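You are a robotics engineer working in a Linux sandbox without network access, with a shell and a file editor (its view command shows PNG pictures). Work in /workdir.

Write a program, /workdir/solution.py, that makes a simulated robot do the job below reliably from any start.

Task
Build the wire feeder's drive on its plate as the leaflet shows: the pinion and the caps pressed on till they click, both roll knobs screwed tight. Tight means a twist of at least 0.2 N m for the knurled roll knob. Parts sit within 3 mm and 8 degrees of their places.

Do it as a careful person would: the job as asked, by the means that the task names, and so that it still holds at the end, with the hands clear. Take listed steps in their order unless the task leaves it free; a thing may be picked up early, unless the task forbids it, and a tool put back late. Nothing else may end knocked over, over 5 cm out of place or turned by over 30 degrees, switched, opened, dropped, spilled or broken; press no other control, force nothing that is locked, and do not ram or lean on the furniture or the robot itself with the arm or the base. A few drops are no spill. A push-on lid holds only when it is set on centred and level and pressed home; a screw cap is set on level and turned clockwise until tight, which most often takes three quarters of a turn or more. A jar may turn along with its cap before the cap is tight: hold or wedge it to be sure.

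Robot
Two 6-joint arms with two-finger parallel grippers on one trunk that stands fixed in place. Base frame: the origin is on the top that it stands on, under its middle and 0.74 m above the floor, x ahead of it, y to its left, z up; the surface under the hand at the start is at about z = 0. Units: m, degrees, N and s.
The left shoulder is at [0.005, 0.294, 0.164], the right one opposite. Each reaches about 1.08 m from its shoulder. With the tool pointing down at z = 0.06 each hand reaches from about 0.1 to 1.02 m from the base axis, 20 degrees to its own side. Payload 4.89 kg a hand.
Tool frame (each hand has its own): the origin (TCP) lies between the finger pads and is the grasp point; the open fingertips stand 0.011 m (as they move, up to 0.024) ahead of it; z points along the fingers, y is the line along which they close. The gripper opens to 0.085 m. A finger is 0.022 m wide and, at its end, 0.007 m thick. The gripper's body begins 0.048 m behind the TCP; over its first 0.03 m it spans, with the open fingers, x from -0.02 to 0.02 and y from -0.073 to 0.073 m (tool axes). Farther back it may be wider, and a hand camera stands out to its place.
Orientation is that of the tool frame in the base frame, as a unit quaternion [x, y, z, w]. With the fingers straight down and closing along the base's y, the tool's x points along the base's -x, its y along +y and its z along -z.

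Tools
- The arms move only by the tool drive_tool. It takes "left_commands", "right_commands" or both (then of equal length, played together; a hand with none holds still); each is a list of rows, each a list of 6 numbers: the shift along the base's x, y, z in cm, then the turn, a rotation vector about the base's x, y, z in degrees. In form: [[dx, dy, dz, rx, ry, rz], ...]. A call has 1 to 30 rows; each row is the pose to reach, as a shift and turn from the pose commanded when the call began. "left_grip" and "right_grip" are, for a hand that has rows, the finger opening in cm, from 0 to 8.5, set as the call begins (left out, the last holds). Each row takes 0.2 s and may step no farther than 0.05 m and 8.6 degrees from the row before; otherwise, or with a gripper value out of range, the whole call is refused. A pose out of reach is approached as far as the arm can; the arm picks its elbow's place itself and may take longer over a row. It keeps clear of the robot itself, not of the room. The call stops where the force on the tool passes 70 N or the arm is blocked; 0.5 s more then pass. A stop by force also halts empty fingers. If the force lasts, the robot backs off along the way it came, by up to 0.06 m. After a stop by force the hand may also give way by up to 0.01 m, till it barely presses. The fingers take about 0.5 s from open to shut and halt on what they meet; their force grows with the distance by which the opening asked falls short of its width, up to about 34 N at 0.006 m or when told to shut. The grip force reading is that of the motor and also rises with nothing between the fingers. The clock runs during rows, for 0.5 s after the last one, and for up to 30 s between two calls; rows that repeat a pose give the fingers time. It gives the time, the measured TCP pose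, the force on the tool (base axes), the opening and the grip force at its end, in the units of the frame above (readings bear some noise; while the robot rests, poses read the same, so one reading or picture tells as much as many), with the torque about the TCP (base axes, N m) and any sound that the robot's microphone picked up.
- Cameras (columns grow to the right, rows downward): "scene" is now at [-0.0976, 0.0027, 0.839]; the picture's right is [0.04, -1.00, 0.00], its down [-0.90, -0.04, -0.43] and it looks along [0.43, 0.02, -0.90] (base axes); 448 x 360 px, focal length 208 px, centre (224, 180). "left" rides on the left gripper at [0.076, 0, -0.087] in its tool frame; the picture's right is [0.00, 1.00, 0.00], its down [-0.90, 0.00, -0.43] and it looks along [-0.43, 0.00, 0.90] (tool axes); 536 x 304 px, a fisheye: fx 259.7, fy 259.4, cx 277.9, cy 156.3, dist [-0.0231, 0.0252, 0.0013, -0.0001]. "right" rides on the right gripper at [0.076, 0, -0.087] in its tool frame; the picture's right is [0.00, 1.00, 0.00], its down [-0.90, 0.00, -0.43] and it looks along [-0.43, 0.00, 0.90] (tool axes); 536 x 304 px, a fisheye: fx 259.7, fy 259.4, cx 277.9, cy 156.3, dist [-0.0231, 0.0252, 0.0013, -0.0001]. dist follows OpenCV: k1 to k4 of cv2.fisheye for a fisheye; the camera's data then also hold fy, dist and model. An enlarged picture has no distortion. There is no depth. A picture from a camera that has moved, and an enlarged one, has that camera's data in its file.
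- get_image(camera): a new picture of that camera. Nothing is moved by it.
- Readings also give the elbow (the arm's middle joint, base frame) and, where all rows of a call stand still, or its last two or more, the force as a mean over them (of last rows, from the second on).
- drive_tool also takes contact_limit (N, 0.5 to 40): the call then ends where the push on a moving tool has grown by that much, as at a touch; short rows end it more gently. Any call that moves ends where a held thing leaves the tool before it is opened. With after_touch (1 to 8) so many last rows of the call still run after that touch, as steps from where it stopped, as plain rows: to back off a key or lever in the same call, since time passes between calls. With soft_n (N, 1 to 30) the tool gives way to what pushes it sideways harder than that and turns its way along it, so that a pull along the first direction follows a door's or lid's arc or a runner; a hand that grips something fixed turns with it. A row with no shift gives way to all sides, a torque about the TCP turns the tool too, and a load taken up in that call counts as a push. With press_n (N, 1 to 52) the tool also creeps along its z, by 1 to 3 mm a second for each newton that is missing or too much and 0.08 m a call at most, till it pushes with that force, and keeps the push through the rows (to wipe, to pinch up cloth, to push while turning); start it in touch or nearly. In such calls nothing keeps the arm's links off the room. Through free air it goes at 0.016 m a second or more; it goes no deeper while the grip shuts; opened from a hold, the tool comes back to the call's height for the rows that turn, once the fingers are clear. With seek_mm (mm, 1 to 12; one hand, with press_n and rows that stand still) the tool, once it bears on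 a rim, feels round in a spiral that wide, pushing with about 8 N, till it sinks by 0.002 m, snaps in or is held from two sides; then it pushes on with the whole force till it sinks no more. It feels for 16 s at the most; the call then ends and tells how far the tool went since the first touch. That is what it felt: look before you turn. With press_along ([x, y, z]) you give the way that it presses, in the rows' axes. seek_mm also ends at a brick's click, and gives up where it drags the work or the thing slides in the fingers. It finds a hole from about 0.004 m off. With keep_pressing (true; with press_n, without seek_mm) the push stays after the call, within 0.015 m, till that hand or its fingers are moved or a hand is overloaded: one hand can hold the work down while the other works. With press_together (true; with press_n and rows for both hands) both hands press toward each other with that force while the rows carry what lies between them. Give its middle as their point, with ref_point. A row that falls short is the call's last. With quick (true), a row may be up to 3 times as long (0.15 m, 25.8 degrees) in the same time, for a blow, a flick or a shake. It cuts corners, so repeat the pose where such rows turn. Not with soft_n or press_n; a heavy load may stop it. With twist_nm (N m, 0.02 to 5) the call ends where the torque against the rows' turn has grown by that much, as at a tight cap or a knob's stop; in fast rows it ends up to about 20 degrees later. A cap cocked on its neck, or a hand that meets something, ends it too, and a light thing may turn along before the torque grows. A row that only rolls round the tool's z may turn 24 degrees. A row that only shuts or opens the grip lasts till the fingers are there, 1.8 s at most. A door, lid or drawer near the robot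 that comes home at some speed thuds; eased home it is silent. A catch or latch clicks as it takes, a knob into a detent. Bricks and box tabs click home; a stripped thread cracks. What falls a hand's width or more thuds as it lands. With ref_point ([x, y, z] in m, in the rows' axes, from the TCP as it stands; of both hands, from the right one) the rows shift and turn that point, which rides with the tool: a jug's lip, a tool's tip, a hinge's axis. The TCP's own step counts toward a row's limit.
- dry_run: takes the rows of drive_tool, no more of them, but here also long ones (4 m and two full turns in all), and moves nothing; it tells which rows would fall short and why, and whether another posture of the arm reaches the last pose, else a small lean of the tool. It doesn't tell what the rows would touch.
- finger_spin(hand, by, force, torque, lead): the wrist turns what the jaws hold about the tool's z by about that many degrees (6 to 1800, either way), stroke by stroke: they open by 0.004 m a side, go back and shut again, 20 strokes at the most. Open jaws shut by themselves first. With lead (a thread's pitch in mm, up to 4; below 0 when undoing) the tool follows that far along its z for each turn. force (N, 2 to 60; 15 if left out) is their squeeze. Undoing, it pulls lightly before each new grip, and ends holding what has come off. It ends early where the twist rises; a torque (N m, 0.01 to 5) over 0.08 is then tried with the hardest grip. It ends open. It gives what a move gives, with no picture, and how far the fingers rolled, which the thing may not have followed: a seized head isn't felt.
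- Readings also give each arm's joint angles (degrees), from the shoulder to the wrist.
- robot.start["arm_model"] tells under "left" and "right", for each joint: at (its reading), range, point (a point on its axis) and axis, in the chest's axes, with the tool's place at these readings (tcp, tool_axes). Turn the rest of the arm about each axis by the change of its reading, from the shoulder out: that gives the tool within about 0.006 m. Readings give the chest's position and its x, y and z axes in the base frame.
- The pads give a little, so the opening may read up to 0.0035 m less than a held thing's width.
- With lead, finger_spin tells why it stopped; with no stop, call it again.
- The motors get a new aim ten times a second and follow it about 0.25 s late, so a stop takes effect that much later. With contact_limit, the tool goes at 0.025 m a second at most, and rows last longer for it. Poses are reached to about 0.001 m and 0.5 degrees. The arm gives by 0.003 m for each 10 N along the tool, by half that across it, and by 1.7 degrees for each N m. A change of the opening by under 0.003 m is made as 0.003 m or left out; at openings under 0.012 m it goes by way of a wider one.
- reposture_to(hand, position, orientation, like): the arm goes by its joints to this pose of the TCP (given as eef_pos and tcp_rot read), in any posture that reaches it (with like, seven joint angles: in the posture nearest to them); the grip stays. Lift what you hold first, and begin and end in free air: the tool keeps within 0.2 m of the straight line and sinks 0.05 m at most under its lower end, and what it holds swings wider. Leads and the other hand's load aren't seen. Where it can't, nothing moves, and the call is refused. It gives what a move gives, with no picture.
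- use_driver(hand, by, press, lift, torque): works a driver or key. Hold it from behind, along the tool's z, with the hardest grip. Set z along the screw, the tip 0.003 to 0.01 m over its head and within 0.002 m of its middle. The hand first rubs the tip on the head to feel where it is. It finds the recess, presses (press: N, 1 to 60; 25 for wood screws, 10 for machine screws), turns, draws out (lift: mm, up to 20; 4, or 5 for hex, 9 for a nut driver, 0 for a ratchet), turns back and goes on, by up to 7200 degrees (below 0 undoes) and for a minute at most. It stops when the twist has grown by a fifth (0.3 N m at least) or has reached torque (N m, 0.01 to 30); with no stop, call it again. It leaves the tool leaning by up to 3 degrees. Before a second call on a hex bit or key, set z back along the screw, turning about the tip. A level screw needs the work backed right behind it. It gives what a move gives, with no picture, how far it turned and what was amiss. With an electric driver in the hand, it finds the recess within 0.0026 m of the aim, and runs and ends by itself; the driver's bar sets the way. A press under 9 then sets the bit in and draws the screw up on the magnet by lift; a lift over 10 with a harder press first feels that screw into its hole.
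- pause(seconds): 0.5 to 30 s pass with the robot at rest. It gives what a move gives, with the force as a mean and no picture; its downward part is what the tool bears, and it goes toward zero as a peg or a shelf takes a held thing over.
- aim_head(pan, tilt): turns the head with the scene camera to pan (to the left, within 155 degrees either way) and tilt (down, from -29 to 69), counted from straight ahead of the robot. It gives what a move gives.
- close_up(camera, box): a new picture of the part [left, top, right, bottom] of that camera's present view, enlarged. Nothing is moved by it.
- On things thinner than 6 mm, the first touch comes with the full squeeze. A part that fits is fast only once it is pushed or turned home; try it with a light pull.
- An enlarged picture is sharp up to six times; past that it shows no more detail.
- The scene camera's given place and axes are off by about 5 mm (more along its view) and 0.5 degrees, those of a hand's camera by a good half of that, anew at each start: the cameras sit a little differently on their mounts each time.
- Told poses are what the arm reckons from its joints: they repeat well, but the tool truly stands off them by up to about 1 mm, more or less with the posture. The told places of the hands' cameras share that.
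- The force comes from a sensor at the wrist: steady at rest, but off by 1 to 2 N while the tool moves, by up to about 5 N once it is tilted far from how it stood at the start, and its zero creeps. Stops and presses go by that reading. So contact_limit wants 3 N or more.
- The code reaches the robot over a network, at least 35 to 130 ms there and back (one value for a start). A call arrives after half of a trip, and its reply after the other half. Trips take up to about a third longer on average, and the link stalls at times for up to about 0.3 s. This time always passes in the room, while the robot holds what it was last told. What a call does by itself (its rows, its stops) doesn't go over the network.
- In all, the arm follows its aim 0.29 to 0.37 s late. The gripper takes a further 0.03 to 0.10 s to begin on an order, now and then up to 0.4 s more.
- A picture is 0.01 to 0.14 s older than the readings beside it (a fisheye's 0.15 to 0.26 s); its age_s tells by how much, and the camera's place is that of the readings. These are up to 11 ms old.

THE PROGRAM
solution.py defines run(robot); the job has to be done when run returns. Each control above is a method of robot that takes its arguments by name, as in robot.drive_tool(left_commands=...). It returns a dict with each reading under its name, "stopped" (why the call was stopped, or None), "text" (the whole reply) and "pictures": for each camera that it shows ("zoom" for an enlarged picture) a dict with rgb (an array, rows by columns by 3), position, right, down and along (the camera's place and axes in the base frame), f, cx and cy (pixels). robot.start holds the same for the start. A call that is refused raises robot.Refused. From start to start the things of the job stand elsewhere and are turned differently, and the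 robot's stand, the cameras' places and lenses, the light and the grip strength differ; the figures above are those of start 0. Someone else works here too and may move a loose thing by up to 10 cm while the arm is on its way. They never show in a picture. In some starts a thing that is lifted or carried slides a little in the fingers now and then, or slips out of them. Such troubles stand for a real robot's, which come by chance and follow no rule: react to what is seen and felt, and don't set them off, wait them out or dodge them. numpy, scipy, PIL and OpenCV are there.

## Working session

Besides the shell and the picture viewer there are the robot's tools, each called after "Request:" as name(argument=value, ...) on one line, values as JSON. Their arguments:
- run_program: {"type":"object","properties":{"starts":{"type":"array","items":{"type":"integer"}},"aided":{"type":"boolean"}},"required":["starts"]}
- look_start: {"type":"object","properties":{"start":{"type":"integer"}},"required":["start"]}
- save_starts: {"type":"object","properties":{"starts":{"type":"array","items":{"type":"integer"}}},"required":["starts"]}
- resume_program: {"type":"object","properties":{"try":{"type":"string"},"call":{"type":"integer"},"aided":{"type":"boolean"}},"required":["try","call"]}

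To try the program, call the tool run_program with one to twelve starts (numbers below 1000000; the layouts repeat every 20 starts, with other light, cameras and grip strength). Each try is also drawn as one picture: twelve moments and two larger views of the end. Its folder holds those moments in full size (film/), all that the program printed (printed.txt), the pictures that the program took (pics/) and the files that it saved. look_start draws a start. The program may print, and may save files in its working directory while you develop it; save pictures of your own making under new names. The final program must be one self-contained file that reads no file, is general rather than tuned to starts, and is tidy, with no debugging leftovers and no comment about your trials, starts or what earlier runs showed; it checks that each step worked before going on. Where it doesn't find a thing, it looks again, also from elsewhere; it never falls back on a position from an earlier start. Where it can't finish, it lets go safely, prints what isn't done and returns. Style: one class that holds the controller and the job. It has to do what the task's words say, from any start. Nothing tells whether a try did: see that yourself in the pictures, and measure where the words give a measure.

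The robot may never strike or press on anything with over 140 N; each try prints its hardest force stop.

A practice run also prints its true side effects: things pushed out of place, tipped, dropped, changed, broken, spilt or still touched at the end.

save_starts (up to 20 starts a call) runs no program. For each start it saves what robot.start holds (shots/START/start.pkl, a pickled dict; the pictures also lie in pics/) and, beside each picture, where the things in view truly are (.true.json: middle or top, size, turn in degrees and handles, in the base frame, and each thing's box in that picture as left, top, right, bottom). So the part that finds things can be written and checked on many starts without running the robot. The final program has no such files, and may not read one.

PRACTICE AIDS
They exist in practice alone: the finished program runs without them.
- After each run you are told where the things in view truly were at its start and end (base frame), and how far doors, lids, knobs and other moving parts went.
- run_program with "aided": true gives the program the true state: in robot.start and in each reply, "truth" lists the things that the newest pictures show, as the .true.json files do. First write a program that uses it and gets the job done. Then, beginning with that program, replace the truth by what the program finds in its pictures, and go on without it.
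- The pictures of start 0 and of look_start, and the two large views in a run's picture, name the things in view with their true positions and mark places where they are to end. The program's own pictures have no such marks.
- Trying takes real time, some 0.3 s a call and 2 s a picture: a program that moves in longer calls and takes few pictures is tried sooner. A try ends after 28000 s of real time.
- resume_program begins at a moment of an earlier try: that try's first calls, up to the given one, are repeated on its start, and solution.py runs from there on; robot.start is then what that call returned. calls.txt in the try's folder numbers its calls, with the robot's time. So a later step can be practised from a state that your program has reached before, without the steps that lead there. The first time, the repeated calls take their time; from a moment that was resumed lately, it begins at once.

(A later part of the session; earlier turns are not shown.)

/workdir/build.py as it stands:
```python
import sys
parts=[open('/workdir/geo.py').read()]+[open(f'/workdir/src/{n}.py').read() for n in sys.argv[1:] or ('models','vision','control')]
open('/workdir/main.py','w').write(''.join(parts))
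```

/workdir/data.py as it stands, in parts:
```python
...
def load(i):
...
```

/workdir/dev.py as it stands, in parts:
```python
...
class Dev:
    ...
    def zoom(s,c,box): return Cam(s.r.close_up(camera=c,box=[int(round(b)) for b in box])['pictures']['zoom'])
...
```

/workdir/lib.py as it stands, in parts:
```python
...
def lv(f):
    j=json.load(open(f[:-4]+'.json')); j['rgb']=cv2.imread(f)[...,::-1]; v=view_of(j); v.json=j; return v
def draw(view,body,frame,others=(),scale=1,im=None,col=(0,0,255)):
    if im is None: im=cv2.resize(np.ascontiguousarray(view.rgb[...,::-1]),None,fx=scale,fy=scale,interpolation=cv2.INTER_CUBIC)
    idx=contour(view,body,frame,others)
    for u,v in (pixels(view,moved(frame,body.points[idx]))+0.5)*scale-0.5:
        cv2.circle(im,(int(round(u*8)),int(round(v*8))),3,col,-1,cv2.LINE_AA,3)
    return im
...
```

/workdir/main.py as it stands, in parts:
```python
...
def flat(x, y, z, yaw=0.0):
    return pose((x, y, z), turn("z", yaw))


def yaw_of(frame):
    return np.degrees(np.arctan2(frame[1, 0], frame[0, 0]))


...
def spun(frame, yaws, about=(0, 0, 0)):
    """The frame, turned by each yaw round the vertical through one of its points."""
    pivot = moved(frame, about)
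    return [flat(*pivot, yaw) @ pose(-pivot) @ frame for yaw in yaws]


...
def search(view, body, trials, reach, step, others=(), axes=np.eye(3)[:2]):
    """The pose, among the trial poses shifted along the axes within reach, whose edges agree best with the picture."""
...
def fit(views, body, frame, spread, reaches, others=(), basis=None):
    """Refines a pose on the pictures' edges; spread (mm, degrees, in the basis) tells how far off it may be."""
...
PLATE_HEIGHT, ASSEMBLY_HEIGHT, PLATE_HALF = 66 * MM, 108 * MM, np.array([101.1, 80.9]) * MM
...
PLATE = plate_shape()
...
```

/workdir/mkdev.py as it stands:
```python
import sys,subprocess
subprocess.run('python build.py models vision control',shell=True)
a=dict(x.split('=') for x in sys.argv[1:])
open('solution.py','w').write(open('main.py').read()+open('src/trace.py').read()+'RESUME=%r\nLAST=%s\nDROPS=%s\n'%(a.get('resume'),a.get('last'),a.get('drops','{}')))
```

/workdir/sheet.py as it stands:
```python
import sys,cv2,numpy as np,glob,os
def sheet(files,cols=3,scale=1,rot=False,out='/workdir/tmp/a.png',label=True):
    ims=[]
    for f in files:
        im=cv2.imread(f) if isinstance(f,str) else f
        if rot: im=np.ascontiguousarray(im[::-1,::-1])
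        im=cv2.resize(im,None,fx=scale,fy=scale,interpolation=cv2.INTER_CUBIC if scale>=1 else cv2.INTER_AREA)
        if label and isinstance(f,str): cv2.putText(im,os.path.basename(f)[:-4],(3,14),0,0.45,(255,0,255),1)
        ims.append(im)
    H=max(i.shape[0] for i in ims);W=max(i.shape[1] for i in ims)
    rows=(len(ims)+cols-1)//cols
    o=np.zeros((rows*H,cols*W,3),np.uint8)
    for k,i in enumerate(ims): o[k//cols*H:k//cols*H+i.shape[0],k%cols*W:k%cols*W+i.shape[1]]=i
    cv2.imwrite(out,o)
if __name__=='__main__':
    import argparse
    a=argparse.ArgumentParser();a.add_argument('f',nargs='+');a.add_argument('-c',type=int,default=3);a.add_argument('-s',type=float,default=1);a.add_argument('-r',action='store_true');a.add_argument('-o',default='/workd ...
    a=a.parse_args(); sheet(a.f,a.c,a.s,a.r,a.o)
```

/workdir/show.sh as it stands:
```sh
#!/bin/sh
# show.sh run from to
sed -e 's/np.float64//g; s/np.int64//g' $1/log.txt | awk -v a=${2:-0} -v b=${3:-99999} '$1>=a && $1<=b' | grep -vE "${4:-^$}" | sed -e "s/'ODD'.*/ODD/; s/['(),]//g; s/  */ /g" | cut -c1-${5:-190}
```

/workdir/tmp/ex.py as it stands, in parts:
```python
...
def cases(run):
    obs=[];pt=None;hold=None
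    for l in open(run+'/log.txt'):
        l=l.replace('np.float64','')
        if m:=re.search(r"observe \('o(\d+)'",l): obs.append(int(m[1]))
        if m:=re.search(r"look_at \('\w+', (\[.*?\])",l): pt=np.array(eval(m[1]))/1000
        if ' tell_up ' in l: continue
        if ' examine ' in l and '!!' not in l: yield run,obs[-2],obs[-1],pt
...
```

Request:
run_program(starts=[2,10], aided=true)

```text
start 2: the program ran to its end; ended at 906 s after 310 calls; force stops 0; side effects: none; picture: runs/024_start2/film.png
truly, at the start (base frame, m): centre wire guide middle [0.243, -0.256, 0.014], turned -71.0 degrees; inlet wire guide middle [0.342, 0.037, 0.013], turned -101.0 degrees; outlet wire guide middle [0.214, -0.39, 0.013], turned -80.0 degrees; roll gear middle [0.427, 0.021, 0.005], turned -106.0 degrees; grooved feed roll middle [0.353, 0.144, 0.007], turned -119.0 degrees; plain pressure roll middle [0.346, 0.216, 0.007], turned -104.0 degrees; left pressure arm middle [0.447, 0.128, 0.017], turned -102.0 degrees; spring tensioner middle [0.484, 0.268, 0.012], turned -59.0 degrees; roll gear middle [0.337, -0.263, 0.005], turned -99.0 degrees; grooved feed roll middle [0.349, -0.327, 0.007], turned -96.0 degrees; plain pressure roll middle [0.331, -0.407, 0.007], turned -56.0 degrees; right pressure arm middle [0.427, -0.315, 0.017], turned -112.0 degrees; spring tensioner middle [0.357, -0.507, 0.012], turned -124.0 degrees; motor pinion middle [0.186, 0.018, 0.011], turned -77.0 degrees; knurled roll knob middle [0.171, 0.117, 0.009], turned -53.0 degrees; axle cap middle [0.452, 0.215, 0.007], turned -106.0 degrees
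truly, at the end (base frame, m): centre wire guide middle [0.243, -0.256, 0.014], turned -71.0 degrees; inlet wire guide middle [0.342, 0.037, 0.013], turned -101.0 degrees; outlet wire guide middle [0.288, -0.362, 0.013], turned -81.0 degrees; roll gear middle [0.427, 0.021, 0.005], turned -106.0 degrees; grooved feed roll middle [0.353, 0.144, 0.007], turned -119.0 degrees; plain pressure roll middle [0.346, 0.216, 0.007], turned -104.0 degrees; left pressure arm middle [0.447, 0.128, 0.017], turned -102.0 degrees; spring tensioner middle [0.484, 0.268, 0.012], turned -59.0 degrees; roll gear middle [0.337, -0.263, 0.005], turned -99.0 degrees; grooved feed roll middle [0.349, -0.327, 0.007], turned -96.0 degrees; plain pressure roll middle [0.331, -0.407, 0.007], turned -56.0 degrees; right pressure arm middle [0.427, -0.315, 0.017], turned -112.0 degrees; spring tensioner middle [0.357, -0.507, 0.012], turned -124.0 degrees; motor pinion middle [0.186, 0.018, 0.011], turned -77.0 degrees; knurled roll knob middle [0.171, 0.117, 0.009], turned -53.0 degrees; axle cap middle [0.452, 0.215, 0.007], turned -106.0 degrees
85 travels 0 failed

start 10: the program ran to its end; ended at 910 s after 291 calls; force stops 0; side effects: none; picture: runs/024_start10/film.png
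truly, at the start (base frame, m): centre wire guide middle [0.157, -0.061, 0.014], turned -103.0 degrees; inlet wire guide middle [0.174, 0.182, 0.013], turned -96.0 degrees; outlet wire guide middle [0.221, -0.288, 0.013], turned -97.0 degrees; roll gear middle [0.443, 0.104, 0.005], turned -99.0 degrees; grooved feed roll middle [0.335, 0.234, 0.007], turned -90.0 degrees; plain pressure roll middle [0.348, 0.32, 0.007], turned -94.0 degrees; left pressure arm middle [0.442, 0.222, 0.017], turned -62.0 degrees; spring tensioner middle [0.248, 0.438, 0.012], turned -102.0 degrees; roll gear middle [0.43, -0.064, 0.005], turned -97.0 degrees; grooved feed roll middle [0.312, -0.244, 0.007], turned -80.0 degrees; plain pressure roll middle [0.35, -0.312, 0.007], turned -120.0 degrees; right pressure arm middle [0.399, -0.161, 0.017], turned -127.0 degrees; spring tensioner middle [0.486, -0.403, 0.012], turned -115.0 degrees; motor pinion middle [0.293, 0.147, 0.011], turned -116.0 degrees; knurled roll knob middle [0.183, 0.267, 0.009], turned -70.0 degrees; axle cap middle [0.436, 0.365, 0.007], turned -56.0 degrees
truly, at the end (base frame, m): centre wire guide middle [0.157, -0.061, 0.014], turned -103.0 degrees; inlet wire guide middle [0.174, 0.182, 0.013], turned -96.0 degrees; outlet wire guide middle [0.221, -0.288, 0.013], turned -97.0 degrees; roll gear middle [0.443, 0.104, 0.005], turned -99.0 degrees; grooved feed roll middle [0.335, 0.234, 0.007], turned -90.0 degrees; plain pressure roll middle [0.348, 0.32, 0.007], turned -94.0 degrees; left pressure arm middle [0.442, 0.222, 0.017], turned -62.0 degrees; spring tensioner middle [0.248, 0.438, 0.012], turned -102.0 degrees; roll gear middle [0.43, -0.064, 0.005], turned -97.0 degrees; grooved feed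 roll middle [0.312, -0.244, 0.007], turned -80.0 degrees; plain pressure roll middle [0.35, -0.312, 0.007], turned -120.0 degrees; right pressure arm middle [0.399, -0.161, 0.017], turned -127.0 degrees; spring tensioner middle [0.486, -0.403, 0.012], turned -115.0 degrees; motor pinion middle [0.293, 0.147, 0.011], turned -116.0 degrees; knurled roll knob middle [0.183, 0.267, 0.009], turned -70.0 degrees; axle cap middle [0.436, 0.365, 0.007], turned -56.0 degrees
72 travels 0 failed
```

```bash
cd /workdir && grep -h "UNFOLD\|stopped\|!!" runs/024*/log.txt | sed 's/np.float64//g' | cut -c1-170 | head -30; grep -c "reaches" runs/024*/log.txt; python mkdev.py
```

```text
  67.1    64 UNFOLD [359.5, 199.2, 330.6, 0.1, 0.2] [15.4, -20.0, 0.0, 108.7, 88.9, 90.1, 15.5]
  92.3    86 UNFOLD [360.1, -200.8, 330.1, -0.1, -0.1] [14.9, -20.0, 0.0, 108.7, 88.7, 89.9, 15.1]
 141.0   118 UNFOLD [360.3, 199.6, 329.9, 0.0, -0.1] [15.2, -19.8, 0.0, 108.6, 88.7, 90.0, 15.1]
 172.2   145 UNFOLD [360.5, -200.2, 330.0, -0.1, -0.0] [15.1, -19.9, 0.0, 108.6, 88.7, 90.0, 15.1]
 198.0   166 UNFOLD [359.9, 199.5, 329.7, 0.1, -0.2] [15.2, -19.8, 0.0, 108.6, 88.6, 90.0, 15.4]
 301.7   254 UNFOLD [360.5, -200.5, 329.8, -0.2, -0.1] [15.0, -19.9, 0.0, 108.7, 88.7, 89.9, 15.2]
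 337.9   279 UNFOLD [360.6, -201.3, 330.0, -0.1, -0.1] [15.1, -19.8, 0.0, 108.6, 88.6, 90.2, 15.1]
 357.9   293 UNFOLD [359.8, -200.3, 330.2, -0.1, -0.0] [15.1, -20.0, 0.0, 108.7, 88.7, 90.0, 15.2]
 387.3   320 UNFOLD [360.0, -200.7, 330.1, 0.0, 0.1] [15.0, -20.1, 0.0, 108.8, 88.8, 89.9, 15.0]
 495.8   401 UNFOLD [359.9, -200.3, 330.0, -0.1, -0.1] [15.1, -19.9, 0.0, 108.6, 88.6, 90.1, 15.2]
 581.4   467 UNFOLD [360.4, 199.4, 330.1, -0.1, -0.1] [15.4, -19.7, 0.0, 108.5, 88.7, 90.2, 15.2]
 649.8   526 UNFOLD [359.9, 199.5, 329.9, 0.0, 0.2] [15.4, -19.9, 0.0, 108.7, 89.0, 90.2, 15.4]
 708.0   572 UNFOLD [360.4, 199.7, 330.0, 0.0, 0.0] [15.1, -19.9, 0.0, 108.7, 88.8, 89.9, 15.1]
 759.3   612 UNFOLD [360.2, 199.6, 329.7, -0.0, 0.1] [15.2, -19.9, 0.0, 108.7, 88.9, 89.9, 15.2]
 808.6   651 UNFOLD [359.9, -200.6, 330.3, 0.1, 0.1] [15.1, -20.0, 0.0, 108.7, 88.7, 90.1, 15.0]
 857.4   686 UNFOLD [360.2, -200.6, 330.0, 0.2, 0.2] [15.2, -20.0, 0.0, 108.8, 88.9, 90.2, 15.0]
 880.6   707 UNFOLD [359.6, 199.6, 330.0, -0.1, -0.1] [15.1, -19.9, 0.0, 108.6, 88.7, 89.8, 15.0]
 100.2    91 UNFOLD [359.9, -300.1, 330.0, 0.3, 0.0] [-2.9, -27.7, 0.0, 113.0, 85.4, 89.8, -3.2]
 186.8   157 UNFOLD [359.8, -300.0, 329.6, -0.0, 0.1] [-2.6, -27.6, 0.0, 113.1, 85.6, 90.2, -2.6]
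 254.8   214 UNFOLD [359.8, -299.7, 329.6, 0.1, -0.0] [-2.5, -27.6, 0.0, 113.0, 85.5, 90.1, -2.6]
 278.9   233 UNFOLD [359.9, -299.5, 329.8, 0.0, 0.0] [-2.5, -27.5, 0.0, 113.0, 85.4, 90.1, -2.6]
 314.3   264 UNFOLD [359.9, 100.0, 330.6, 0.2, 0.1] [29.0, -10.2, 0.0, 101.7, 91.6, 89.9, 29.2]
 469.2   386 UNFOLD [360.2, -300.2, 329.8, -0.1, 0.1] [-2.7, -27.6, 0.0, 113.1, 85.6, 90.1, -2.6]
 486.7   398 UNFOLD [359.9, 99.6, 329.7, 0.2, 0.0] [29.3, -9.9, 0.0, 101.5, 91.4, 90.2, 29.4]
 647.8   533 UNFOLD [360.7, -299.6, 330.0, 0.2, -0.2] [-2.5, -27.3, 0.0, 112.9, 85.4, 90.2, -2.6]
 701.4   576 UNFOLD [360.0, -300.1, 330.1, -0.2, -0.1] [-2.7, -27.5, 0.0, 112.9, 85.3, 90.1, -2.5]
 717.2   589 UNFOLD [360.2, -300.0, 329.4, 0.1, -0.1] [-2.5, -27.4, 0.0, 113.0, 85.5, 90.2, -2.6]
 880.4   723 UNFOLD [359.9, 100.1, 329.6, 0.1, 0.2] [29.0, -10.2, 0.0, 101.8, 91.9, 89.9, 29.1]
 897.4   736 UNFOLD [360.1, 99.6, 329.6, -0.1, 0.0] [29.0, -10.1, 0.0, 101.7, 91.7, 89.8, 28.9]
runs/024_start10/log.txt:7
runs/024_start2/log.txt:2
```

Request:
run_program(starts=[102,116,119,110], aided=true)

```text
start 102: the program ran to its end; ended at 1931 s after 1194 calls; force stops 0; side effects: none; picture: runs/025_start102/film.png
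truly, at the start (base frame, m): centre wire guide middle [0.243, -0.256, 0.014], turned -71.0 degrees; inlet wire guide middle [0.342, 0.037, 0.013], turned -101.0 degrees; outlet wire guide middle [0.214, -0.39, 0.013], turned -80.0 degrees; roll gear middle [0.427, 0.021, 0.005], turned -106.0 degrees; grooved feed roll middle [0.353, 0.144, 0.007], turned -119.0 degrees; plain pressure roll middle [0.346, 0.216, 0.007], turned -104.0 degrees; left pressure arm middle [0.447, 0.128, 0.017], turned -102.0 degrees; spring tensioner middle [0.484, 0.268, 0.012], turned -59.0 degrees; roll gear middle [0.337, -0.263, 0.005], turned -99.0 degrees; grooved feed roll middle [0.349, -0.327, 0.007], turned -96.0 degrees; plain pressure roll middle [0.331, -0.407, 0.007], turned -56.0 degrees; right pressure arm middle [0.427, -0.315, 0.017], turned -112.0 degrees; spring tensioner middle [0.357, -0.507, 0.012], turned -124.0 degrees; motor pinion middle [0.186, 0.018, 0.011], turned -77.0 degrees; knurled roll knob middle [0.171, 0.117, 0.009], turned -53.0 degrees; axle cap middle [0.452, 0.215, 0.007], turned -106.0 degrees
truly, at the end (base frame, m): centre wire guide middle [0.31, -0.1, 0.08], turned -90.0 degrees; inlet wire guide middle [0.31, -0.027, 0.079], turned -90.0 degrees; outlet wire guide middle [0.31, -0.172, 0.079], turned 90.0 degrees; roll gear middle [0.29, -0.138, 0.071], turned -58.0 degrees; grooved feed roll middle [0.29, -0.138, 0.083], turned 169.0 degrees; plain pressure roll middle [0.33, -0.138, 0.083], turned 87.0 degrees; left pressure arm middle [0.345, -0.05, 0.083], turned -89.0 degrees; spring tensioner middle [0.383, -0.182, 0.078], turned -90.0 degrees; roll gear middle [0.29, -0.062, 0.071], turned -70.0 degrees; grooved feed roll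 middle [0.29, -0.062, 0.083], turned -83.0 degrees; plain pressure roll middle [0.33, -0.062, 0.083], turned -28.0 degrees; right pressure arm middle [0.345, -0.15, 0.083], turned -90.0 degrees; spring tensioner middle [0.383, -0.018, 0.078], turned -90.0 degrees; motor pinion middle [0.268, -0.1, 0.077], turned -99.0 degrees; knurled roll knob middle [0.29, -0.138, 0.099], turned -73.0 degrees; axle cap middle [0.33, -0.138, 0.098], turned -149.0 degrees
left pressure arm: it has shifted in the fingers
left roll knob: it slipped out of the fingers
left pivot cap: it is caught on something
left pivot cap: the hand was held up on its way
left pivot cap: something is in the fingers' way
left pivot cap: the hand was held up on its way
left pivot cap: the hand was held up on its way
left pivot cap: it is caught on something
left pivot cap: the hand was held up on its way
left pivot cap: something is in the fingers' way
left pivot cap: the hand was held up on its way
The wire drive is built.

start 116: the program ran to its end; ended at 1417 s after 751 calls; force stops 0; side effects: none; picture: runs/025_start116/film.png
truly, at the start (base frame, m): centre wire guide middle [0.136, -0.119, 0.014], turned -126.0 degrees; inlet wire guide middle [0.169, 0.168, 0.013], turned -51.0 degrees; outlet wire guide middle [0.256, -0.269, 0.013], turned -69.0 degrees; roll gear middle [0.416, 0.099, 0.005], turned -104.0 degrees; grooved feed roll middle [0.36, 0.23, 0.007], turned -91.0 degrees; plain pressure roll middle [0.342, 0.307, 0.007], turned -91.0 degrees; left pressure arm middle [0.434, 0.239, 0.017], turned -96.0 degrees; spring tensioner middle [0.435, 0.393, 0.012], turned -74.0 degrees; roll gear middle [0.218, -0.192, 0.005], turned -112.0 degrees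; grooved feed roll middle [0.344, -0.224, 0.007], turned -90.0 degrees; plain pressure roll middle [0.33, -0.338, 0.007], turned -76.0 degrees; right pressure arm middle [0.431, -0.227, 0.017], turned -98.0 degrees; spring tensioner middle [0.319, -0.423, 0.012], turned -80.0 degrees; motor pinion middle [0.176, 0.054, 0.011], turned -60.0 degrees; knurled roll knob middle [0.19, 0.251, 0.009], turned -52.0 degrees; axle cap middle [0.497, 0.338, 0.007], turned -105.0 degrees
truly, at the end (base frame, m): centre wire guide middle [0.31, 0.0, 0.08], turned -90.0 degrees; inlet wire guide middle [0.31, 0.072, 0.079], turned -90.0 degrees; outlet wire guide middle [0.31, -0.073, 0.079], turned 90.0 degrees; roll gear middle [0.29, 0.038, 0.071], turned 148.0 degrees; grooved feed roll middle [0.29, -0.038, 0.083], turned -168.0 degrees; plain pressure roll middle [0.33, -0.038, 0.083], turned -90.0 degrees; left pressure arm middle [0.345, 0.05, 0.083], turned -90.0 degrees; spring tensioner middle [0.383, -0.082, 0.078], turned -90.0 degrees; roll gear middle [0.29, -0.038, 0.071], turned -52.0 degrees; grooved feed roll middle [0.29, 0.038, 0.083], turned -12.0 degrees; plain pressure roll middle [0.33, 0.039, 0.083], turned -68.0 degrees; right pressure arm middle [0.345, -0.05, 0.083], turned -90.0 degrees; spring tensioner middle [0.383, 0.082, 0.078], turned -91.0 degrees; motor pinion middle [0.268, 0.0, 0.077], turned -60.0 degrees; knurled roll knob middle [0.29, -0.038, 0.099], turned -119.0 degrees; axle cap middle [0.33, -0.038, 0.098], turned -158.0 degrees
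left pivot cap: it is caught on something
left pivot cap: the hand was held up on its way
The wire drive is built.

start 119: the program ran to its end; ended at 812 s after 399 calls; force stops 0; side effects: none; picture: runs/025_start119/film.png
truly, at the start (base frame, m): centre wire guide middle [0.156, -0.118, 0.014], turned -60.0 degrees; inlet wire guide middle [0.233, 0.204, 0.013], turned -72.0 degrees; outlet wire guide middle [0.207, -0.187, 0.013], turned -55.0 degrees; roll gear middle [0.354, 0.16, 0.005], turned -99.0 degrees; grooved feed roll middle [0.356, 0.243, 0.007], turned -105.0 degrees; plain pressure roll middle [0.317, 0.309, 0.007], turned -83.0 degrees; left pressure arm middle [0.435, 0.159, 0.017], turned -96.0 degrees; spring tensioner middle [0.441, 0.394, 0.012], turned -59.0 degrees; roll gear middle [0.32, -0.16, 0.005], turned -121.0 degrees; grooved feed roll middle [0.329, -0.257, 0.007], turned -108.0 degrees; plain pressure roll middle [0.368, -0.318, 0.007], turned -90.0 degrees; right pressure arm middle [0.43, -0.211, 0.017], turned -111.0 degrees; spring tensioner middle [0.404, -0.39, 0.012], turned -127.0 degrees; motor pinion middle [0.212, 0.128, 0.011], turned -120.0 degrees; knurled roll knob middle [0.203, 0.281, 0.009], turned -111.0 degrees; axle cap middle [0.434, 0.276, 0.007], turned -67.0 degrees
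truly, at the end (base frame, m): centre wire guide middle [0.08, -0.004, 0.006], turned 40.0 degrees; inlet wire guide middle [0.233, 0.204, 0.013], turned -72.0 degrees; outlet wire guide middle [0.31, -0.072, 0.079], turned 90.0 degrees; roll gear middle [0.29, -0.038, 0.071], turned -126.0 degrees; grooved feed roll middle [0.356, 0.243, 0.007], turned -105.0 degrees; plain pressure roll middle [0.317, 0.309, 0.007], turned -83.0 degrees; left pressure arm middle [0.435, 0.159, 0.017], turned -96.0 degrees; spring tensioner middle [0.441, 0.394, 0.012], turned -59.0 degrees; roll gear middle [0.29, 0.038, 0.071], turned -94.0 degrees; grooved feed roll middle [0.329, -0.257, 0.007], turned -108.0 degrees; plain pressure roll middle [0.368, -0.318, 0.007], turned -90.0 degrees; right pressure arm middle [0.43, -0.211, 0.017], turned -111.0 degrees; spring tensioner middle [0.404, -0.39, 0.012], turned -127.0 degrees; motor pinion middle [0.268, 0.0, 0.077], turned -124.0 degrees; knurled roll knob middle [0.203, 0.281, 0.009], turned -111.0 degrees; axle cap middle [0.434, 0.276, 0.007], turned -67.0 degrees
motor pinion: it is not in the fingers
left roll gear: it has shifted in the fingers
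outlet guide: it slipped out of the fingers
centre guide: it slipped out of the fingers
Stopped: no centre guide is to be seen
Not done: centre guide, inlet guide, left pressure arm, right pressure arm, left spring tensioner, right spring tensioner, left feed roll, right feed roll, left pressure roll, right pressure roll, left roll knob, right roll knob, left axle cap, right axle cap, left pivot cap, right pivot cap

start 110: the program ran to its end; ended at 1423 s after 638 calls; force stops 0; side effects: none; picture: runs/025_start110/film.png
truly, at the start (base frame, m): centre wire guide middle [0.157, -0.061, 0.014], turned -103.0 degrees; inlet wire guide middle [0.174, 0.182, 0.013], turned -96.0 degrees; outlet wire guide middle [0.221, -0.288, 0.013], turned -97.0 degrees; roll gear middle [0.443, 0.104, 0.005], turned -99.0 degrees; grooved feed roll middle [0.335, 0.234, 0.007], turned -90.0 degrees; plain pressure roll middle [0.348, 0.32, 0.007], turned -94.0 degrees; left pressure arm middle [0.442, 0.222, 0.017], turned -62.0 degrees; spring tensioner middle [0.248, 0.438, 0.012], turned -102.0 degrees; roll gear middle [0.43, -0.064, 0.005], turned -97.0 degrees; grooved feed roll middle [0.312, -0.244, 0.007], turned -80.0 degrees; plain pressure roll middle [0.35, -0.312, 0.007], turned -120.0 degrees; right pressure arm middle [0.399, -0.161, 0.017], turned -127.0 degrees; spring tensioner middle [0.486, -0.403, 0.012], turned -115.0 degrees; motor pinion middle [0.293, 0.147, 0.011], turned -116.0 degrees; knurled roll knob middle [0.183, 0.267, 0.009], turned -70.0 degrees; axle cap middle [0.436, 0.365, 0.007], turned -56.0 degrees
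truly, at the end (base frame, m): centre wire guide middle [0.31, 0.0, 0.08], turned -90.0 degrees; inlet wire guide middle [0.31, 0.073, 0.079], turned -89.0 degrees; outlet wire guide middle [0.31, -0.073, 0.079], turned 90.0 degrees; roll gear middle [0.29, -0.038, 0.071], turned -156.0 degrees; grooved feed roll middle [0.29, -0.038, 0.083], turned 8.0 degrees; plain pressure roll middle [0.331, -0.038, 0.083], turned -101.0 degrees; left pressure arm middle [0.345, 0.05, 0.083], turned -90.0 degrees; spring tensioner middle [0.383, -0.082, 0.078], turned -90.0 degrees; roll gear middle [0.29, 0.038, 0.071], turned -176.0 degrees; grooved feed roll middle [0.29, 0.038, 0.083], turned 3.0 degrees; plain pressure roll middle [0.329, 0.038, 0.083], turned -111.0 degrees; right pressure arm middle [0.346, -0.05, 0.083], turned -90.0 degrees; spring tensioner middle [0.383, 0.082, 0.078], turned -90.0 degrees; motor pinion middle [0.268, 0.0, 0.077], turned -102.0 degrees; knurled roll knob middle [0.29, -0.038, 0.099], turned -114.0 degrees; axle cap middle [0.33, -0.038, 0.098], turned -111.0 degrees
The wire drive is built.
```

```bash
cd /workdir; grep -n "SEAT 1[6-9]" runs/025_start116/log.txt; ./show.sh runs/025_start116 1240 1420 "let_go" 220 | head -70
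```

```text
279:1102.7  1351 SEAT 16 left axle cap
293:1143.6  1415 SEAT 17 right axle cap
307:1184.5  1470 SEAT 18 left pivot cap
452:1325.0  1700 SEAT 19 right pivot cap
1242.6 1549 observe o105 2 guesses [0.82 0.77 0.83 0.52]
1242.6 1549 look_at right [200.0 -320.4 0.0] [232.5 -297.3 177.0 35.3 -28.0] True
1242.6 1549 survey 2 [] cpu 4.0
1242.6 1550 reaches NO [[212.3 -443.7 157.3 -53.9 -45.0]]
1246.7 1556 observe o106 2 guesses [0.89 0.78 0.67 0.58]
1246.7 1556 look_at right [159.3 -371.4 7.0] [246.4 -392.6 157.2 -13.5 -44.9] True
1246.7 1557 reaches NO [[212.3 -443.7 157.3 -53.9 -45.0]]
1250.8 1563 observe o107 2 guesses [0.87 0.89 0.62 0.55]
1250.8 1563 look_at right [159.3 -371.4 7.0] [194.8 -353.3 176.2 25.8 -28.2] True
1250.8 1563 examine pivot cap [158.3 -371.7 7.0] tilt 0.0 score 0.94 truth None cpu 2.0
1250.8 1563 find pivot cap [158.3 -371.7 7.0] tilt 0.0 score 0.94 truth None cpu 5.9
1250.8 1563 plan_fitting none
1250.8 1565 reaches NO [[166.0 -373.0 24.7 -10.0 -40.0]]
1250.8 1566 reaches NO [[166.1 -371.7 24.7 0.0 -40.0]]
1250.8 1566 reaches NO [[166.0 -370.3 24.7 10.0 -40.0]]
1250.8 1567 reaches NO [[165.7 -369.0 24.7 20.0 -40.0]]
1250.8 1567 reaches NO [[165.1 -367.7 24.7 30.0 -40.0]]
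1250.8 1568 reaches NO [[164.3 -366.6 24.7 40.0 -40.0]]
1250.8 1568 reaches NO [[163.3 -365.6 24.7 50.0 -40.0]]
1250.8 1568 reaches NO [[162.2 -364.8 24.7 60.0 -40.0]]
1250.8 1569 reaches NO [[161.0 -364.2 24.7 70.0 -40.0]]
1250.8 1570 reaches NO [[168.6 -375.4 23.1 -20.0 -50.0]]
1250.8 1571 reaches NO [[169.1 -373.6 23.1 -10.0 -50.0]]
1250.8 1571 reaches NO [[162.7 -366.4 25.1 -130.0 37.0]]
1250.8 1572 reaches NO [[169.3 -371.7 23.1 0.0 -50.0]]
1250.8 1572 reaches NO [[163.5 -367.2 25.1 -140.0 37.0]]
1250.8 1572 reaches NO [[164.2 -368.2 25.1 -150.0 37.0]]
1250.8 1573 reaches NO [[164.7 -369.3 25.1 -160.0 37.0]]
1250.8 1573 reaches NO [[165.0 -370.5 25.1 -170.0 37.0]]
1250.8 1574 reaches NO [[165.2 -371.7 25.1 -180.0 37.0]]
1250.8 1575 reaches NO [[163.8 -362.1 23.1 60.0 -50.0]]
1250.8 1575 reaches NO [[162.0 -361.3 23.1 70.0 -50.0]]
1250.8 1577 reaches NO [[161.5 -362.7 24.0 -110.0 45.0]]
1250.8 1577 reaches NO [[163.0 -363.4 24.0 -120.0 45.0]]
1250.8 1578 reaches NO [[164.4 -364.4 24.0 -130.0 45.0]]
1250.8 1578 reaches NO [[165.5 -365.6 24.0 -140.0 45.0]]
1250.8 1579 reaches NO [[166.5 -366.9 24.0 -150.0 45.0]]
1250.8 1579 reaches NO [[167.2 -368.4 24.0 -160.0 45.0]]
1250.8 1580 reaches NO [[167.6 -370.0 24.0 -170.0 45.0]]
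1250.8 1580 reaches NO [[167.7 -371.7 24.0 -180.0 45.0]]
1250.8 1581 reaches NO [[167.6 -373.3 24.0 -190.0 45.0]]
1250.8 1582 reaches NO [[171.2 -376.4 20.9 -20.0 -60.0]]
1250.8 1582 reaches NO [[171.9 -374.1 20.9 -10.0 -60.0]]
1250.8 1582 reaches NO [[172.1 -371.7 20.9 0.0 -60.0]]
1250.8 1583 reaches NO [[165.2 -359.7 20.9 60.0 -60.0]]
1250.8 1584 reaches NO [[163.0 -358.7 20.9 70.0 -60.0]]
1250.8 1584 reaches NO [[168.8 -375.5 25.8 -200.0 45.0]]
1250.8 1585 reaches NO [[169.1 -369.7 23.1 10.0 -50.0]]
1250.8 1585 reaches NO [[168.6 -367.9 23.1 20.0 -50.0]]
1250.8 1587 plan_moving [169.5 -365.2 24.7 30.0 -50.0] -5.9 0.017 0.01 cpu 4.1
1260.8 1592 locate pick o108 q 0.92 shift [0.1 -0.3 0.0] yaw 0.0 tilt 0.0 truth None
1265.3 1597 feel_down -0.7 0.0276
1268.0 1602 pick 0.0168
1268.0 1603 spare_place [464.8 -336.9 25.0 0.0 -50.1] 0.1
1278.6 1624 feel_down 4.7 0.0168
1281.3 1627 set_aside [464.2 -336.4 69.5 -0.2 -50.3]
1284.7 1633 observe o109 2 guesses [0.9 0.74 0.71 0.53]
1284.7 1633 look_at right [451.3 -336.8 7.0] [441.0 -339.2 181.3 11.7 -12.2] True
1289.7 1640 observe o110 2 guesses [0.85 0.69 0.68 0.62]
1289.7 1640 look_at right [451.3 -336.8 7.0] [420.7 -259.8 160.6 -67.9 12.0] True
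1289.7 1641 examine pivot cap [451.3 -336.9 7.0] tilt 0.0 score 0.89 truth None cpu 2.0
1289.7 1641 find pivot cap [451.3 -336.9 7.0] tilt 0.0 score 0.89 truth None cpu 2.0
1289.7 1647 plan_fitting [451.3 -336.9 26.9 -10.0 0.0] 4.0 0.017 cpu 2.7
1297.5 1653 locate pick o111 q 0.91 shift [0.2 -0.1 -0.0] yaw 0.0 tilt 0.0 truth None
1302.0 1657 feel_down -0.7 0.0269
1304.7 1661 pick 0.0168
1311.3 1675 locate aim o112 q 0.91 shift [-0.0 0.0 -1.3] yaw -0.0 tilt 0.4 truth None
1311.3 1675 aim [361.9 18.7 117.2 48.1 -0.1] 3.1
1316.7 1684 feel_down 1.8 0.0168
1318.9 1689 call drive_tool 30 snap None [362.6 19.3 113.7] [-2.8 -3.2 29.7] 0.0168
```

```bash
cd /workdir && ./show.sh runs/025_start119 60 460 "let_go" 200 | head -120
```

```text
 66.0 85 observe o9 20 guesses []
 66.0 85 look_at left [200.0 321.7 0.0] [232.8 299.0 176.9 -34.9 -27.7] True
 66.0 85 survey 20 [] cpu 8.5
 67.5 86 SEAT 0 motor pinion
 70.9 92 observe o10 20 guesses []
 70.9 92 look_at left [217.6 129.9 10.8] [235.8 94.6 176.5 -61.4 -27.7] True
 70.9 92 find motor pinion [211.8 127.8 10.8] tilt 0.0 score 0.79 truth [0.2 0.2 0.2] 0 None
 70.9 96 plan_fitting [211.8 127.8 35.8 -40.0 0.0] 2.2 0.022 cpu 1.8
 77.0 99 locate pick o11 q 0.91 shift [-0.6 -0.1 0.1] yaw -0.3 tilt 0.0 truth [0.8 0.3 0.1] 0 None
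 81.8 104 feel_down -0.8 0.0315
 86.7 108 !! pick RuntimeError it is not in the fingers
 92.4 117 observe o12 20 guesses [0.84 0.75 0.58 0.57] cpu 3.2
 92.4 117 look_at left [211.6 127.2 61.1] [207.6 136.8 180.8 -62.9 -11.9] True cpu 3.3
 92.4 117 recover cpu 3.3
 100.3 126 observe o13 20 guesses [0.66 0.61 0.68 0.53] cpu 1.9
 100.3 126 look_at left [172.3 160.8 12.4] [241.7 206.3 161.3 -146.4 11.8] True cpu 1.9
 109.6 140 observe o14 20 guesses [0.67 0.64 0.58 0.68] cpu 2.9
 109.6 140 look_at left [172.3 160.8 12.4] [126.4 149.8 174.3 13.4 -0.0] True cpu 3.0
 109.6 140 examine motor pinion [171.8 160.9 10.8] tilt 0.0 score 0.79 truth [1.2 0.1 0.2] 0 None cpu 5.5
 109.6 140 find motor pinion [171.8 160.9 10.8] tilt 0.0 score 0.79 truth [1.2 0.1 0.2] 0 None cpu 5.5
 109.6 147 plan_fitting [171.8 160.9 35.8 -40.0 0.0] 2.2 0.022 cpu 2.1
 119.2 152 locate pick o15 q 0.87 shift [0.2 -0.3 0.1] yaw 0.0 tilt 0.0 truth [1.0 0.4 0.1] 0 None
 124.0 156 feel_down -0.3 0.032
 127.0 160 pick 0.0216
 132.8 169 locate aim o16 q 0.70 shift [-0.5 -0.5 -0.1] yaw 0.5 tilt 0.2 truth [1.2 0.2 0.1] 0 None
 132.8 169 aim [268.1 -0.4 102.4 -47.4 0.1] 7.4
 139.2 176 feel_down 1.8 0.0216
 141.6 181 call drive_tool 30 snap None [268.6 -0.7 100.5] [-5.5 4.0 28.2] 0.0212
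 147.3 189 locate seated o17 q 0.94 shift [-0.1 0.1 0.6] yaw 1.6 tilt 0.4 truth [0.7 0.1 -0.6] 0 None
 147.3 189 seated True
 148.6 190 SEAT 1 left roll gear
 157.7 201 observe o18 19 guesses []
 157.7 201 look_at right [321.1 -156.1 5.0] [313.6 -164.6 180.4 45.3 -11.8] True
 157.7 201 find roll gear [321.4 -159.2 5.0] tilt 0.0 score 0.79 truth [-1.4 -0.8 -0.0] 0 None
 157.7 205 plan_fitting [321.4 -159.2 25.3 50.0 0.0] 3.7 0.039 cpu 1.7
 163.5 208 locate pick o19 q 0.51 shift [1.1 1.3 0.0] yaw 9.9 tilt 0.0 truth [-2.5 -2.1 -0.0] 0 None
 168.3 212 feel_down -0.8 0.0492
 171.2 216 pick 0.0384
 176.7 224 locate aim o20 q 0.77 shift [-0.4 0.1 1.9] yaw 0.7 tilt 0.4 truth [-0.3 -2.8 -2.1] 0 None
 176.7 224 aim [291.7 38.9 93.4 77.3 -0.5] 2.5
 180.3 228 feel_down 21.3 0.0384
 182.7 232 call drive_tool 10 None None [291.3 39.5 114.6] [-3.1 2.5 8.2] 0.0384
 185.2 237 locate aim o21 q 0.44 shift [0.2 -0.0 1.0] yaw 0.4 tilt 0.2 truth [-1.3 -4.8 -0.5] 0 None
 185.2 237 !! aim RuntimeError it has shifted in the fingers
 185.2 237 !! insert RuntimeError it has shifted in the fingers
 186.7 239 spare_place [166.1 5.9 25.5 60.0 -0.5] 0.0
 194.8 251 feel_down 4.8 0.0384
 197.8 254 set_aside [166.1 6.0 70.7 60.2 -0.6]
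 200.3 257 recover 
 203.3 262 observe o22 19 guesses []
 203.3 262 look_at right [166.4 6.9 5.0] [163.9 -4.8 180.2 76.1 -11.8] True
 203.3 262 find roll gear [164.7 4.5 5.0] tilt 0.0 score 0.88 truth [-0.7 -1.5 -0.0] 0 None
 203.3 265 plan_fitting [164.7 4.5 25.3 60.0 0.0] 4.0 0.039 cpu 1.8
 208.5 269 locate pick o23 q 0.49 shift [1.8 1.9 0.0] yaw 9.4 tilt 0.0 truth [-2.5 -3.5 -0.0] 0 None
 213.3 272 feel_down -0.7 0.0488
 216.2 276 pick 0.0384
 221.1 283 locate aim o24 q 0.59 shift [-0.3 0.1 1.7] yaw 0.3 tilt 0.2 truth [-1.4 -3.0 -1.6] 0 None
 221.1 283 aim [291.4 39.2 93.5 75.9 0.1] 2.3
 227.1 291 feel_down 21.5 0.0384
 229.5 294 call drive_tool 10 None None [291.5 40.1 114.9] [-1.0 2.3 7.9] 0.0384
 231.9 300 locate aim o25 q 0.50 shift [0.1 -0.0 0.6] yaw 0.2 tilt 0.4 truth [-1.7 -5.0 -0.7] 0 None
 231.9 300 aim [291.2 39.1 93.5 75.8 0.0] 2.2
 237.3 307 feel_down 30.3 0.0384
 243.4 318 call drive_tool 10 stopped in row 8 right hand: it sank and bears again or is held from two sides; the commanded pose is now the measured one None None [290.8 41.7 90.9] [0.4 0.4 1.8] 0.038
 247.6 323 locate seated o26 q 0.62 shift [-0.3 0.0 -0.9] yaw 0.4 tilt 0.2 truth [-0.7 -2.1 -1.1] 0 None
 247.6 323 seated True
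 248.9 324 SEAT 2 right roll gear
 258.0 332 observe o27 18 guesses [] cpu 1.6
 258.0 332 look_at left [352.0 159.8 5.0] [344.6 166.6 181.0 -41.7 -12.1] True cpu 1.7
 258.0 332 find roll gear [350.6 161.5 5.0] tilt 0.0 score 0.67 truth [3.4 -1.5 -0.0] 0 None cpu 1.7
 258.0 335 plan_fitting [350.6 161.5 25.3 -50.0 0.0] 3.7 0.039 cpu 1.6
 264.2 338 locate pick o28 q 0.91 shift [2.5 -1.8 -0.0] yaw 8.9 tilt 0.0 truth [0.9 0.3 0.0] 0 None
 269.0 342 feel_down -1.0 0.0492
 272.0 345 pick 0.0389
 277.5 355 locate aim o29 q 0.95 shift [-0.7 -0.2 0.2] yaw -0.1 tilt 0.4 truth [0.7 -0.0 0.0] 0 None
 277.5 355 aim [289.9 -38.1 91.4 -76.9 0.2] 2.8
 285.0 364 feel_down -0.0 0.0389
 289.8 370 locate seated o30 q 0.92 shift [-0.2 -0.1 0.4] yaw -0.4 tilt 0.3 truth [0.9 0.1 -0.7] 0 None
 289.8 370 seated True
 291.1 371 SEAT 3 outlet guide
 300.7 381 observe o31 17 guesses [] ODD
 300.7 381 look_at right [206.7 -183.9 12.9] [201.0 -194.9 181.4 57.8 -12.1] True
 300.7 381 find outlet guide [208.7 -185.9 12.9] tilt 0.0 score 0.69 truth [-1.7 -1.1 0.1] 0 -1.0
 300.7 382 plan_fitting [204.2 -179.7 36.5 -54.0 0.0] 3.2 0.016
 307.8 387 locate pick o32 q 0.82 shift [2.2 -3.1 0.0] yaw -1.6 tilt 0.0 truth [-3.7 2.0 0.1] 0 0.6
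 313.2 390 feel_down -1.4 0.0265
 316.2 393 !! call RuntimeError it slipped out of the fingers
 316.2 393 !! pick RuntimeError it slipped out of the fingers
 325.5 405 observe o33 17 guesses [0.75 0.7 0.57 0.54] ODD
 325.5 405 look_at right [206.0 -182.9 61.2] [200.6 -193.2 181.5 58.3 -12.2] True cpu 3.7
 325.5 405 recover cpu 3.7
 332.2 416 observe o34 17 guesses [0.81 0.78 0.78 0.6] ODD
 332.2 416 look_at right [223.0 -180.9 11.6] [273.5 -107.6 157.7 55.9 -45.3] True cpu 4.2
 341.4 429 observe o35 17 guesses [0.76 0.52 0.51 0.5] ODD
 341.4 429 look_at right [223.0 -180.9 11.6] [284.0 -240.1 160.8 135.8 12.1] True cpu 4.1
 341.4 430 examine outlet guide [222.3 -180.6 8.0] tilt 91.0 score 0.79 truth [-0.3 -1.4 -0.0] 90 -0.5 cpu 8.6
 341.4 430 find outlet guide [222.3 -180.6 8.0] tilt 91.0 score 0.79 truth [-0.3 -1.4 -0.0] 90 -0.5 cpu 8.6
 341.4 430 plan_fitting none
 341.4 435 plan_moving [232.2 -174.3 26.1 32.5 -28.0] -9.6 0.037 0.01
 352.5 441 locate pick o36 q 0.95 shift [2.6 1.0 -0.1] yaw -0.7 tilt 89.5 truth [-2.9 -2.2 -0.1] 90 0.3
 357.3 444 feel_down -0.9 0.0467
 361.6 449 pick 0.0373
 361.6 450 reaches NO [[164.3 20.9 31.7 -80.0 45.0]]
 361.6 450 spare_place [501.4 -355.6 31.7 0.0 45.0] 16.5
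 370.3 460 feel_down 8.4 0.0373
 373.2 463 set_aside [500.7 -355.7 79.8 -0.3 45.0]
 377.4 472 observe o37 17 guesses [0.74 0.65 0.7 0.59] cpu 4.0
 377.4 472 look_at right [515.5 -356.0 14.8] [504.7 -358.7 181.2 8.3 -11.9] True cpu 4.1
 384.4 483 observe o38 17 guesses [0.85 0.72 0.71 0.68] ODD
 384.4 483 look_at right [515.5 -356.0 14.8] [603.3 -343.9 158.2 7.9 -45.2] True cpu 4.3
 384.4 484 examine outlet guide [508.1 -355.0 12.9] tilt 0.0 score 0.8 truth [-2.1 -1.0 0.1] 0 -0.3 cpu 8.8
 384.4 484 find outlet guide [508.1 -355.0 12.9] tilt 0.0 score 0.8 truth [-2.1 -1.0 0.1] 0 -0.3 cpu 8.8
 384.4 487 plan_fitting [508.1 -347.4 36.5 -89.7 0.0] 3.2 0.016
 394.7 494 locate pick o39 q 0.78 shift [0.0 -2.3 0.0] yaw 0.3 tilt 0.0 truth [-2.1 1.3 0.1] 0 -0.6
 400.2 498 feel_down -0.5 0.0265
 403.1 501 pick 0.0161
 413.4 512 locate aim o40 q 0.76 shift [0.2 -0.0 4.4] yaw -0.0 tilt 0.4 truth [-0.3 -1.0 -4.2] 1 -0.3
 413.4 512 aim [310.0 -80.7 105.2 89.3 0.4] 7.9
 416.8 515 feel_down 0.9 0.0161
 421.8 522 locate seated o41 q 0.79 shift [0.1 0.0 -0.9] yaw -0.1 tilt 0.1 truth [-0.3 -2.2 -0.8] 0 0.8
```

```bash
cd /workdir && grep -h "calibrate" runs/025*/log.txt runs/024*/log.txt runs/022*/log.txt | sed 's/np.float64//g' | cut -c1-150; ls runs/025_start119/pics | head -30; cat runs/025_start119/pics/000_right.json; cat runs/025_start119/pics/000_left.json;  head -45 runs/025_start119/calls.txt | tr '\n' ';'
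```

```text
  24.9    30   calibrate ('left', [317.4, -100.5, 66.1], (-90.01), [2.1, -0.9, 2.1])
  46.8    52   calibrate ('right', [318.4, -98.4, 67.0], (-89.9), [0.2, -2.1, 4.0])
  23.7    28   calibrate ('left', [319.1, 0.2, 65.9], (-89.83), [2.1, 3.6, 0.8])
  46.1    50   calibrate ('right', [318.5, -0.6, 66.2], (-89.84), [0.2, -3.3, -3.2])
  22.9    28   calibrate ('left', [319.0, 0.2, 65.8], (-89.98), [1.0, 0.5, 1.1])
  44.7    50   calibrate ('right', [317.8, -0.4, 66.2], (-90.17), [-0.9, 2.4, -1.8])
  24.1    29   calibrate ('left', [317.6, -0.1, 66.2], (-89.86), [1.6, 0.1, 0.9])
  46.7    50   calibrate ('right', [319.6, 1.7, 67.9], (-90.66), [2.7, 1.6, 3.5])
  23.5    25   calibrate ('left', [319.3, -0.4, 66.1], (-90.06), [-1.8, -1.8, 4.8])
  45.9    49   calibrate ('right', [317.7, -0.5, 66.2], (-90.15), [2.0, -1.5, 6.6])
  24.2    24   calibrate ('left', [317.6, -100.3, 65.8], (-89.87), [1.4, 0.5, 3.2])
  46.1    49   calibrate ('right', [318.3, -99.8, 66.3], (-89.86), [-0.2, 2.1, -0.6])
  23.1    23   calibrate ('left', [319.4, -0.4, 66.2], (-90.06), [-1.8, -1.7, 4.8])
  45.1    41   calibrate ('right', [317.9, -1.0, 66.3], (-90.1), [1.6, -1.2, 6.5])
  23.3    23   calibrate ('left', [318.7, 0.8, 65.8], (-89.85), [-0.4, -0.5, -2.1])
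  45.7    42   calibrate ('right', [318.5, -1.7, 66.5], (-90.21), [0.3, -1.8, 6.2])
  23.9    23   calibrate ('left', [317.6, -100.3, 65.9], (-89.87), [1.4, 0.5, 3.1])
  45.6    41   calibrate ('right', [318.2, -99.9, 66.2], (-89.86), [-0.3, 2.0, -0.4])
  23.9    23   calibrate ('left', [318.7, 0.5, 65.6], (-89.83), [-0.7, -2.2, -1.5])
  46.1    43   calibrate ('right', [318.2, -0.9, 66.4], (-89.83), [1.2, 0.3, 3.5])
000_left.json
000_left.png
000_right.json
000_right.png
000_scene.json
000_scene.png
004_zoom.json
004_zoom.png
007_zoom.json
007_zoom.png
009_zoom.json
009_zoom.png
012_zoom.json
012_zoom.png
014_zoom.json
014_zoom.png
018_zoom.json
018_zoom.png
021_zoom.json
021_zoom.png
023_zoom.json
023_zoom.png
026_zoom.json
026_zoom.png
029_zoom.json
029_zoom.png
030_zoom.json
030_zoom.png
031_zoom.json
031_zoom.png
{"position": [0.4471, -0.2034, 0.4487], "right": [0.001, 1.0, 0.0002], "down": [0.9025, -0.0009, 0.4308], "along": [0.4308, -0.0002, -0.9025], "f": 259.7, "cx": 277.9, "cy": 156.3, "fy": 259.4, "dist": [-0.0231, 0.0252, 0.0013, -0.0001], "model": "fisheye", "age_s": 0.2}{"position": [0.4543, 0.1795, 0.4233], "right": [0.0013, 1.0, -0.0006], "down": [0.9025, -0.0009, 0.4307], "along": [0.4307, -0.0011, -0.9025], "f": 259.7, "cx": 277.9, "cy": 156.3, "fy": 259.4, "dist": [-0.0231, 0.0252, 0.0013, -0.0001], "model": "fisheye", "age_s": 0.194}1 2.5 s drive_tool;2 5.1 s drive_tool;3 5.2 s close_up;4 11.7 s drive_tool;5 11.8 s close_up;6 15.3 s drive_tool;7 15.4 s close_up;8 19.7 s drive_tool;9 19.8 s close_up;10 24.1 s drive_tool;11 24.2 s close_up;12 29.4 s drive_tool;13 34.2 s drive_tool;14 34.3 s close_up;15 37.8 s drive_tool;16 37.9 s close_up;17 42.2 s drive_tool;18 42.3 s close_up;19 46.7 s drive_tool;20 46.8 s close_up;21 52.0 s drive_tool;22 52.1 s close_up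;23 53.9 s close_up;24 55.2 s close_up;25 56.3 s close_up;26 57.4 s close_up;27 58.8 s close_up;28 59.7 s close_up;29 60.2 s close_up;30 61.6 s close_up;31 62.4 s dry_run;32 66.0 s drive_tool;33 66.1 s close_up;34 67.5 s pause;35 67.7 s dry_run;36 70.9 s drive_tool;37 71.0 s close_up;38 73.6 s dry_run;39 77.0 s drive_tool;40 77.1 s close_up;41 78.4 s drive_tool;42 81.8 s drive_tool;43 83.8 s drive_tool;44 85.3 s drive_tool;45 86.7 s drive_tool;
```

```bash
cd /workdir && rm -f tmp/a.png && cat > tmp/cal.py <<'E'
from lib import *
def zooms(run):
    fs=sorted(glob.glob(run+'/pics/*zoom.png'),key=lambda f:int(os.path.basename(f).split('_')[0]))
    return fs
if __name__=='__main__':
    run=sys.argv[1]; fs=zooms(run)[5:9]; d=pickle.load(open(run+'/seat00.pkl','rb')); plate=d['plate']['left']; ims=[]; first=True
    for f in fs:
        view=lv(f)
        frame,s=search(view,PLATE,spun(plate,(-2,0,2)),0.02 if first else 0.01,0.002)
        frame,q=fit([view],PLATE,frame,(5,5,5,1,1,2),(4,3,2,1.2,0.8))
        print(f,round(s,2),round(q,2),np.round(frame[:3,3]*1000,1),np.round(Rotation.from_matrix(frame[:3,:3]).as_euler('xyz',degrees=True),2))
        if first: plate=flat(*frame[:2,3],PLATE_HEIGHT,yaw_of(frame))
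        first=False
        ims.append(draw(view,PLATE,frame))
    cv2.imwrite('tmp/a.png',np.vstack([np.hstack(ims[:2]),np.hstack(ims[2:])]))
E
cp tmp/cal.py cal.py; python cal.py runs/025_start119
```

```text
runs/025_start119/pics/018_zoom.png 0.45 0.35 [320.3   2.4  68.7] [ 5.000e-02  6.100e-01 -9.037e+01]
runs/025_start119/pics/021_zoom.png 0.53 0.39 [318.5   2.   68.3] [  0.22   0.92 -90.24]
runs/025_start119/pics/023_zoom.png 0.44 0.4 [320.    0.   69.4] [ 7.300e-01  4.000e-02 -9.047e+01]
runs/025_start119/pics/026_zoom.png 0.44 0.36 [320.1   1.1  70.5] [ 9.30e-01 -7.00e-02 -9.02e+01]
```

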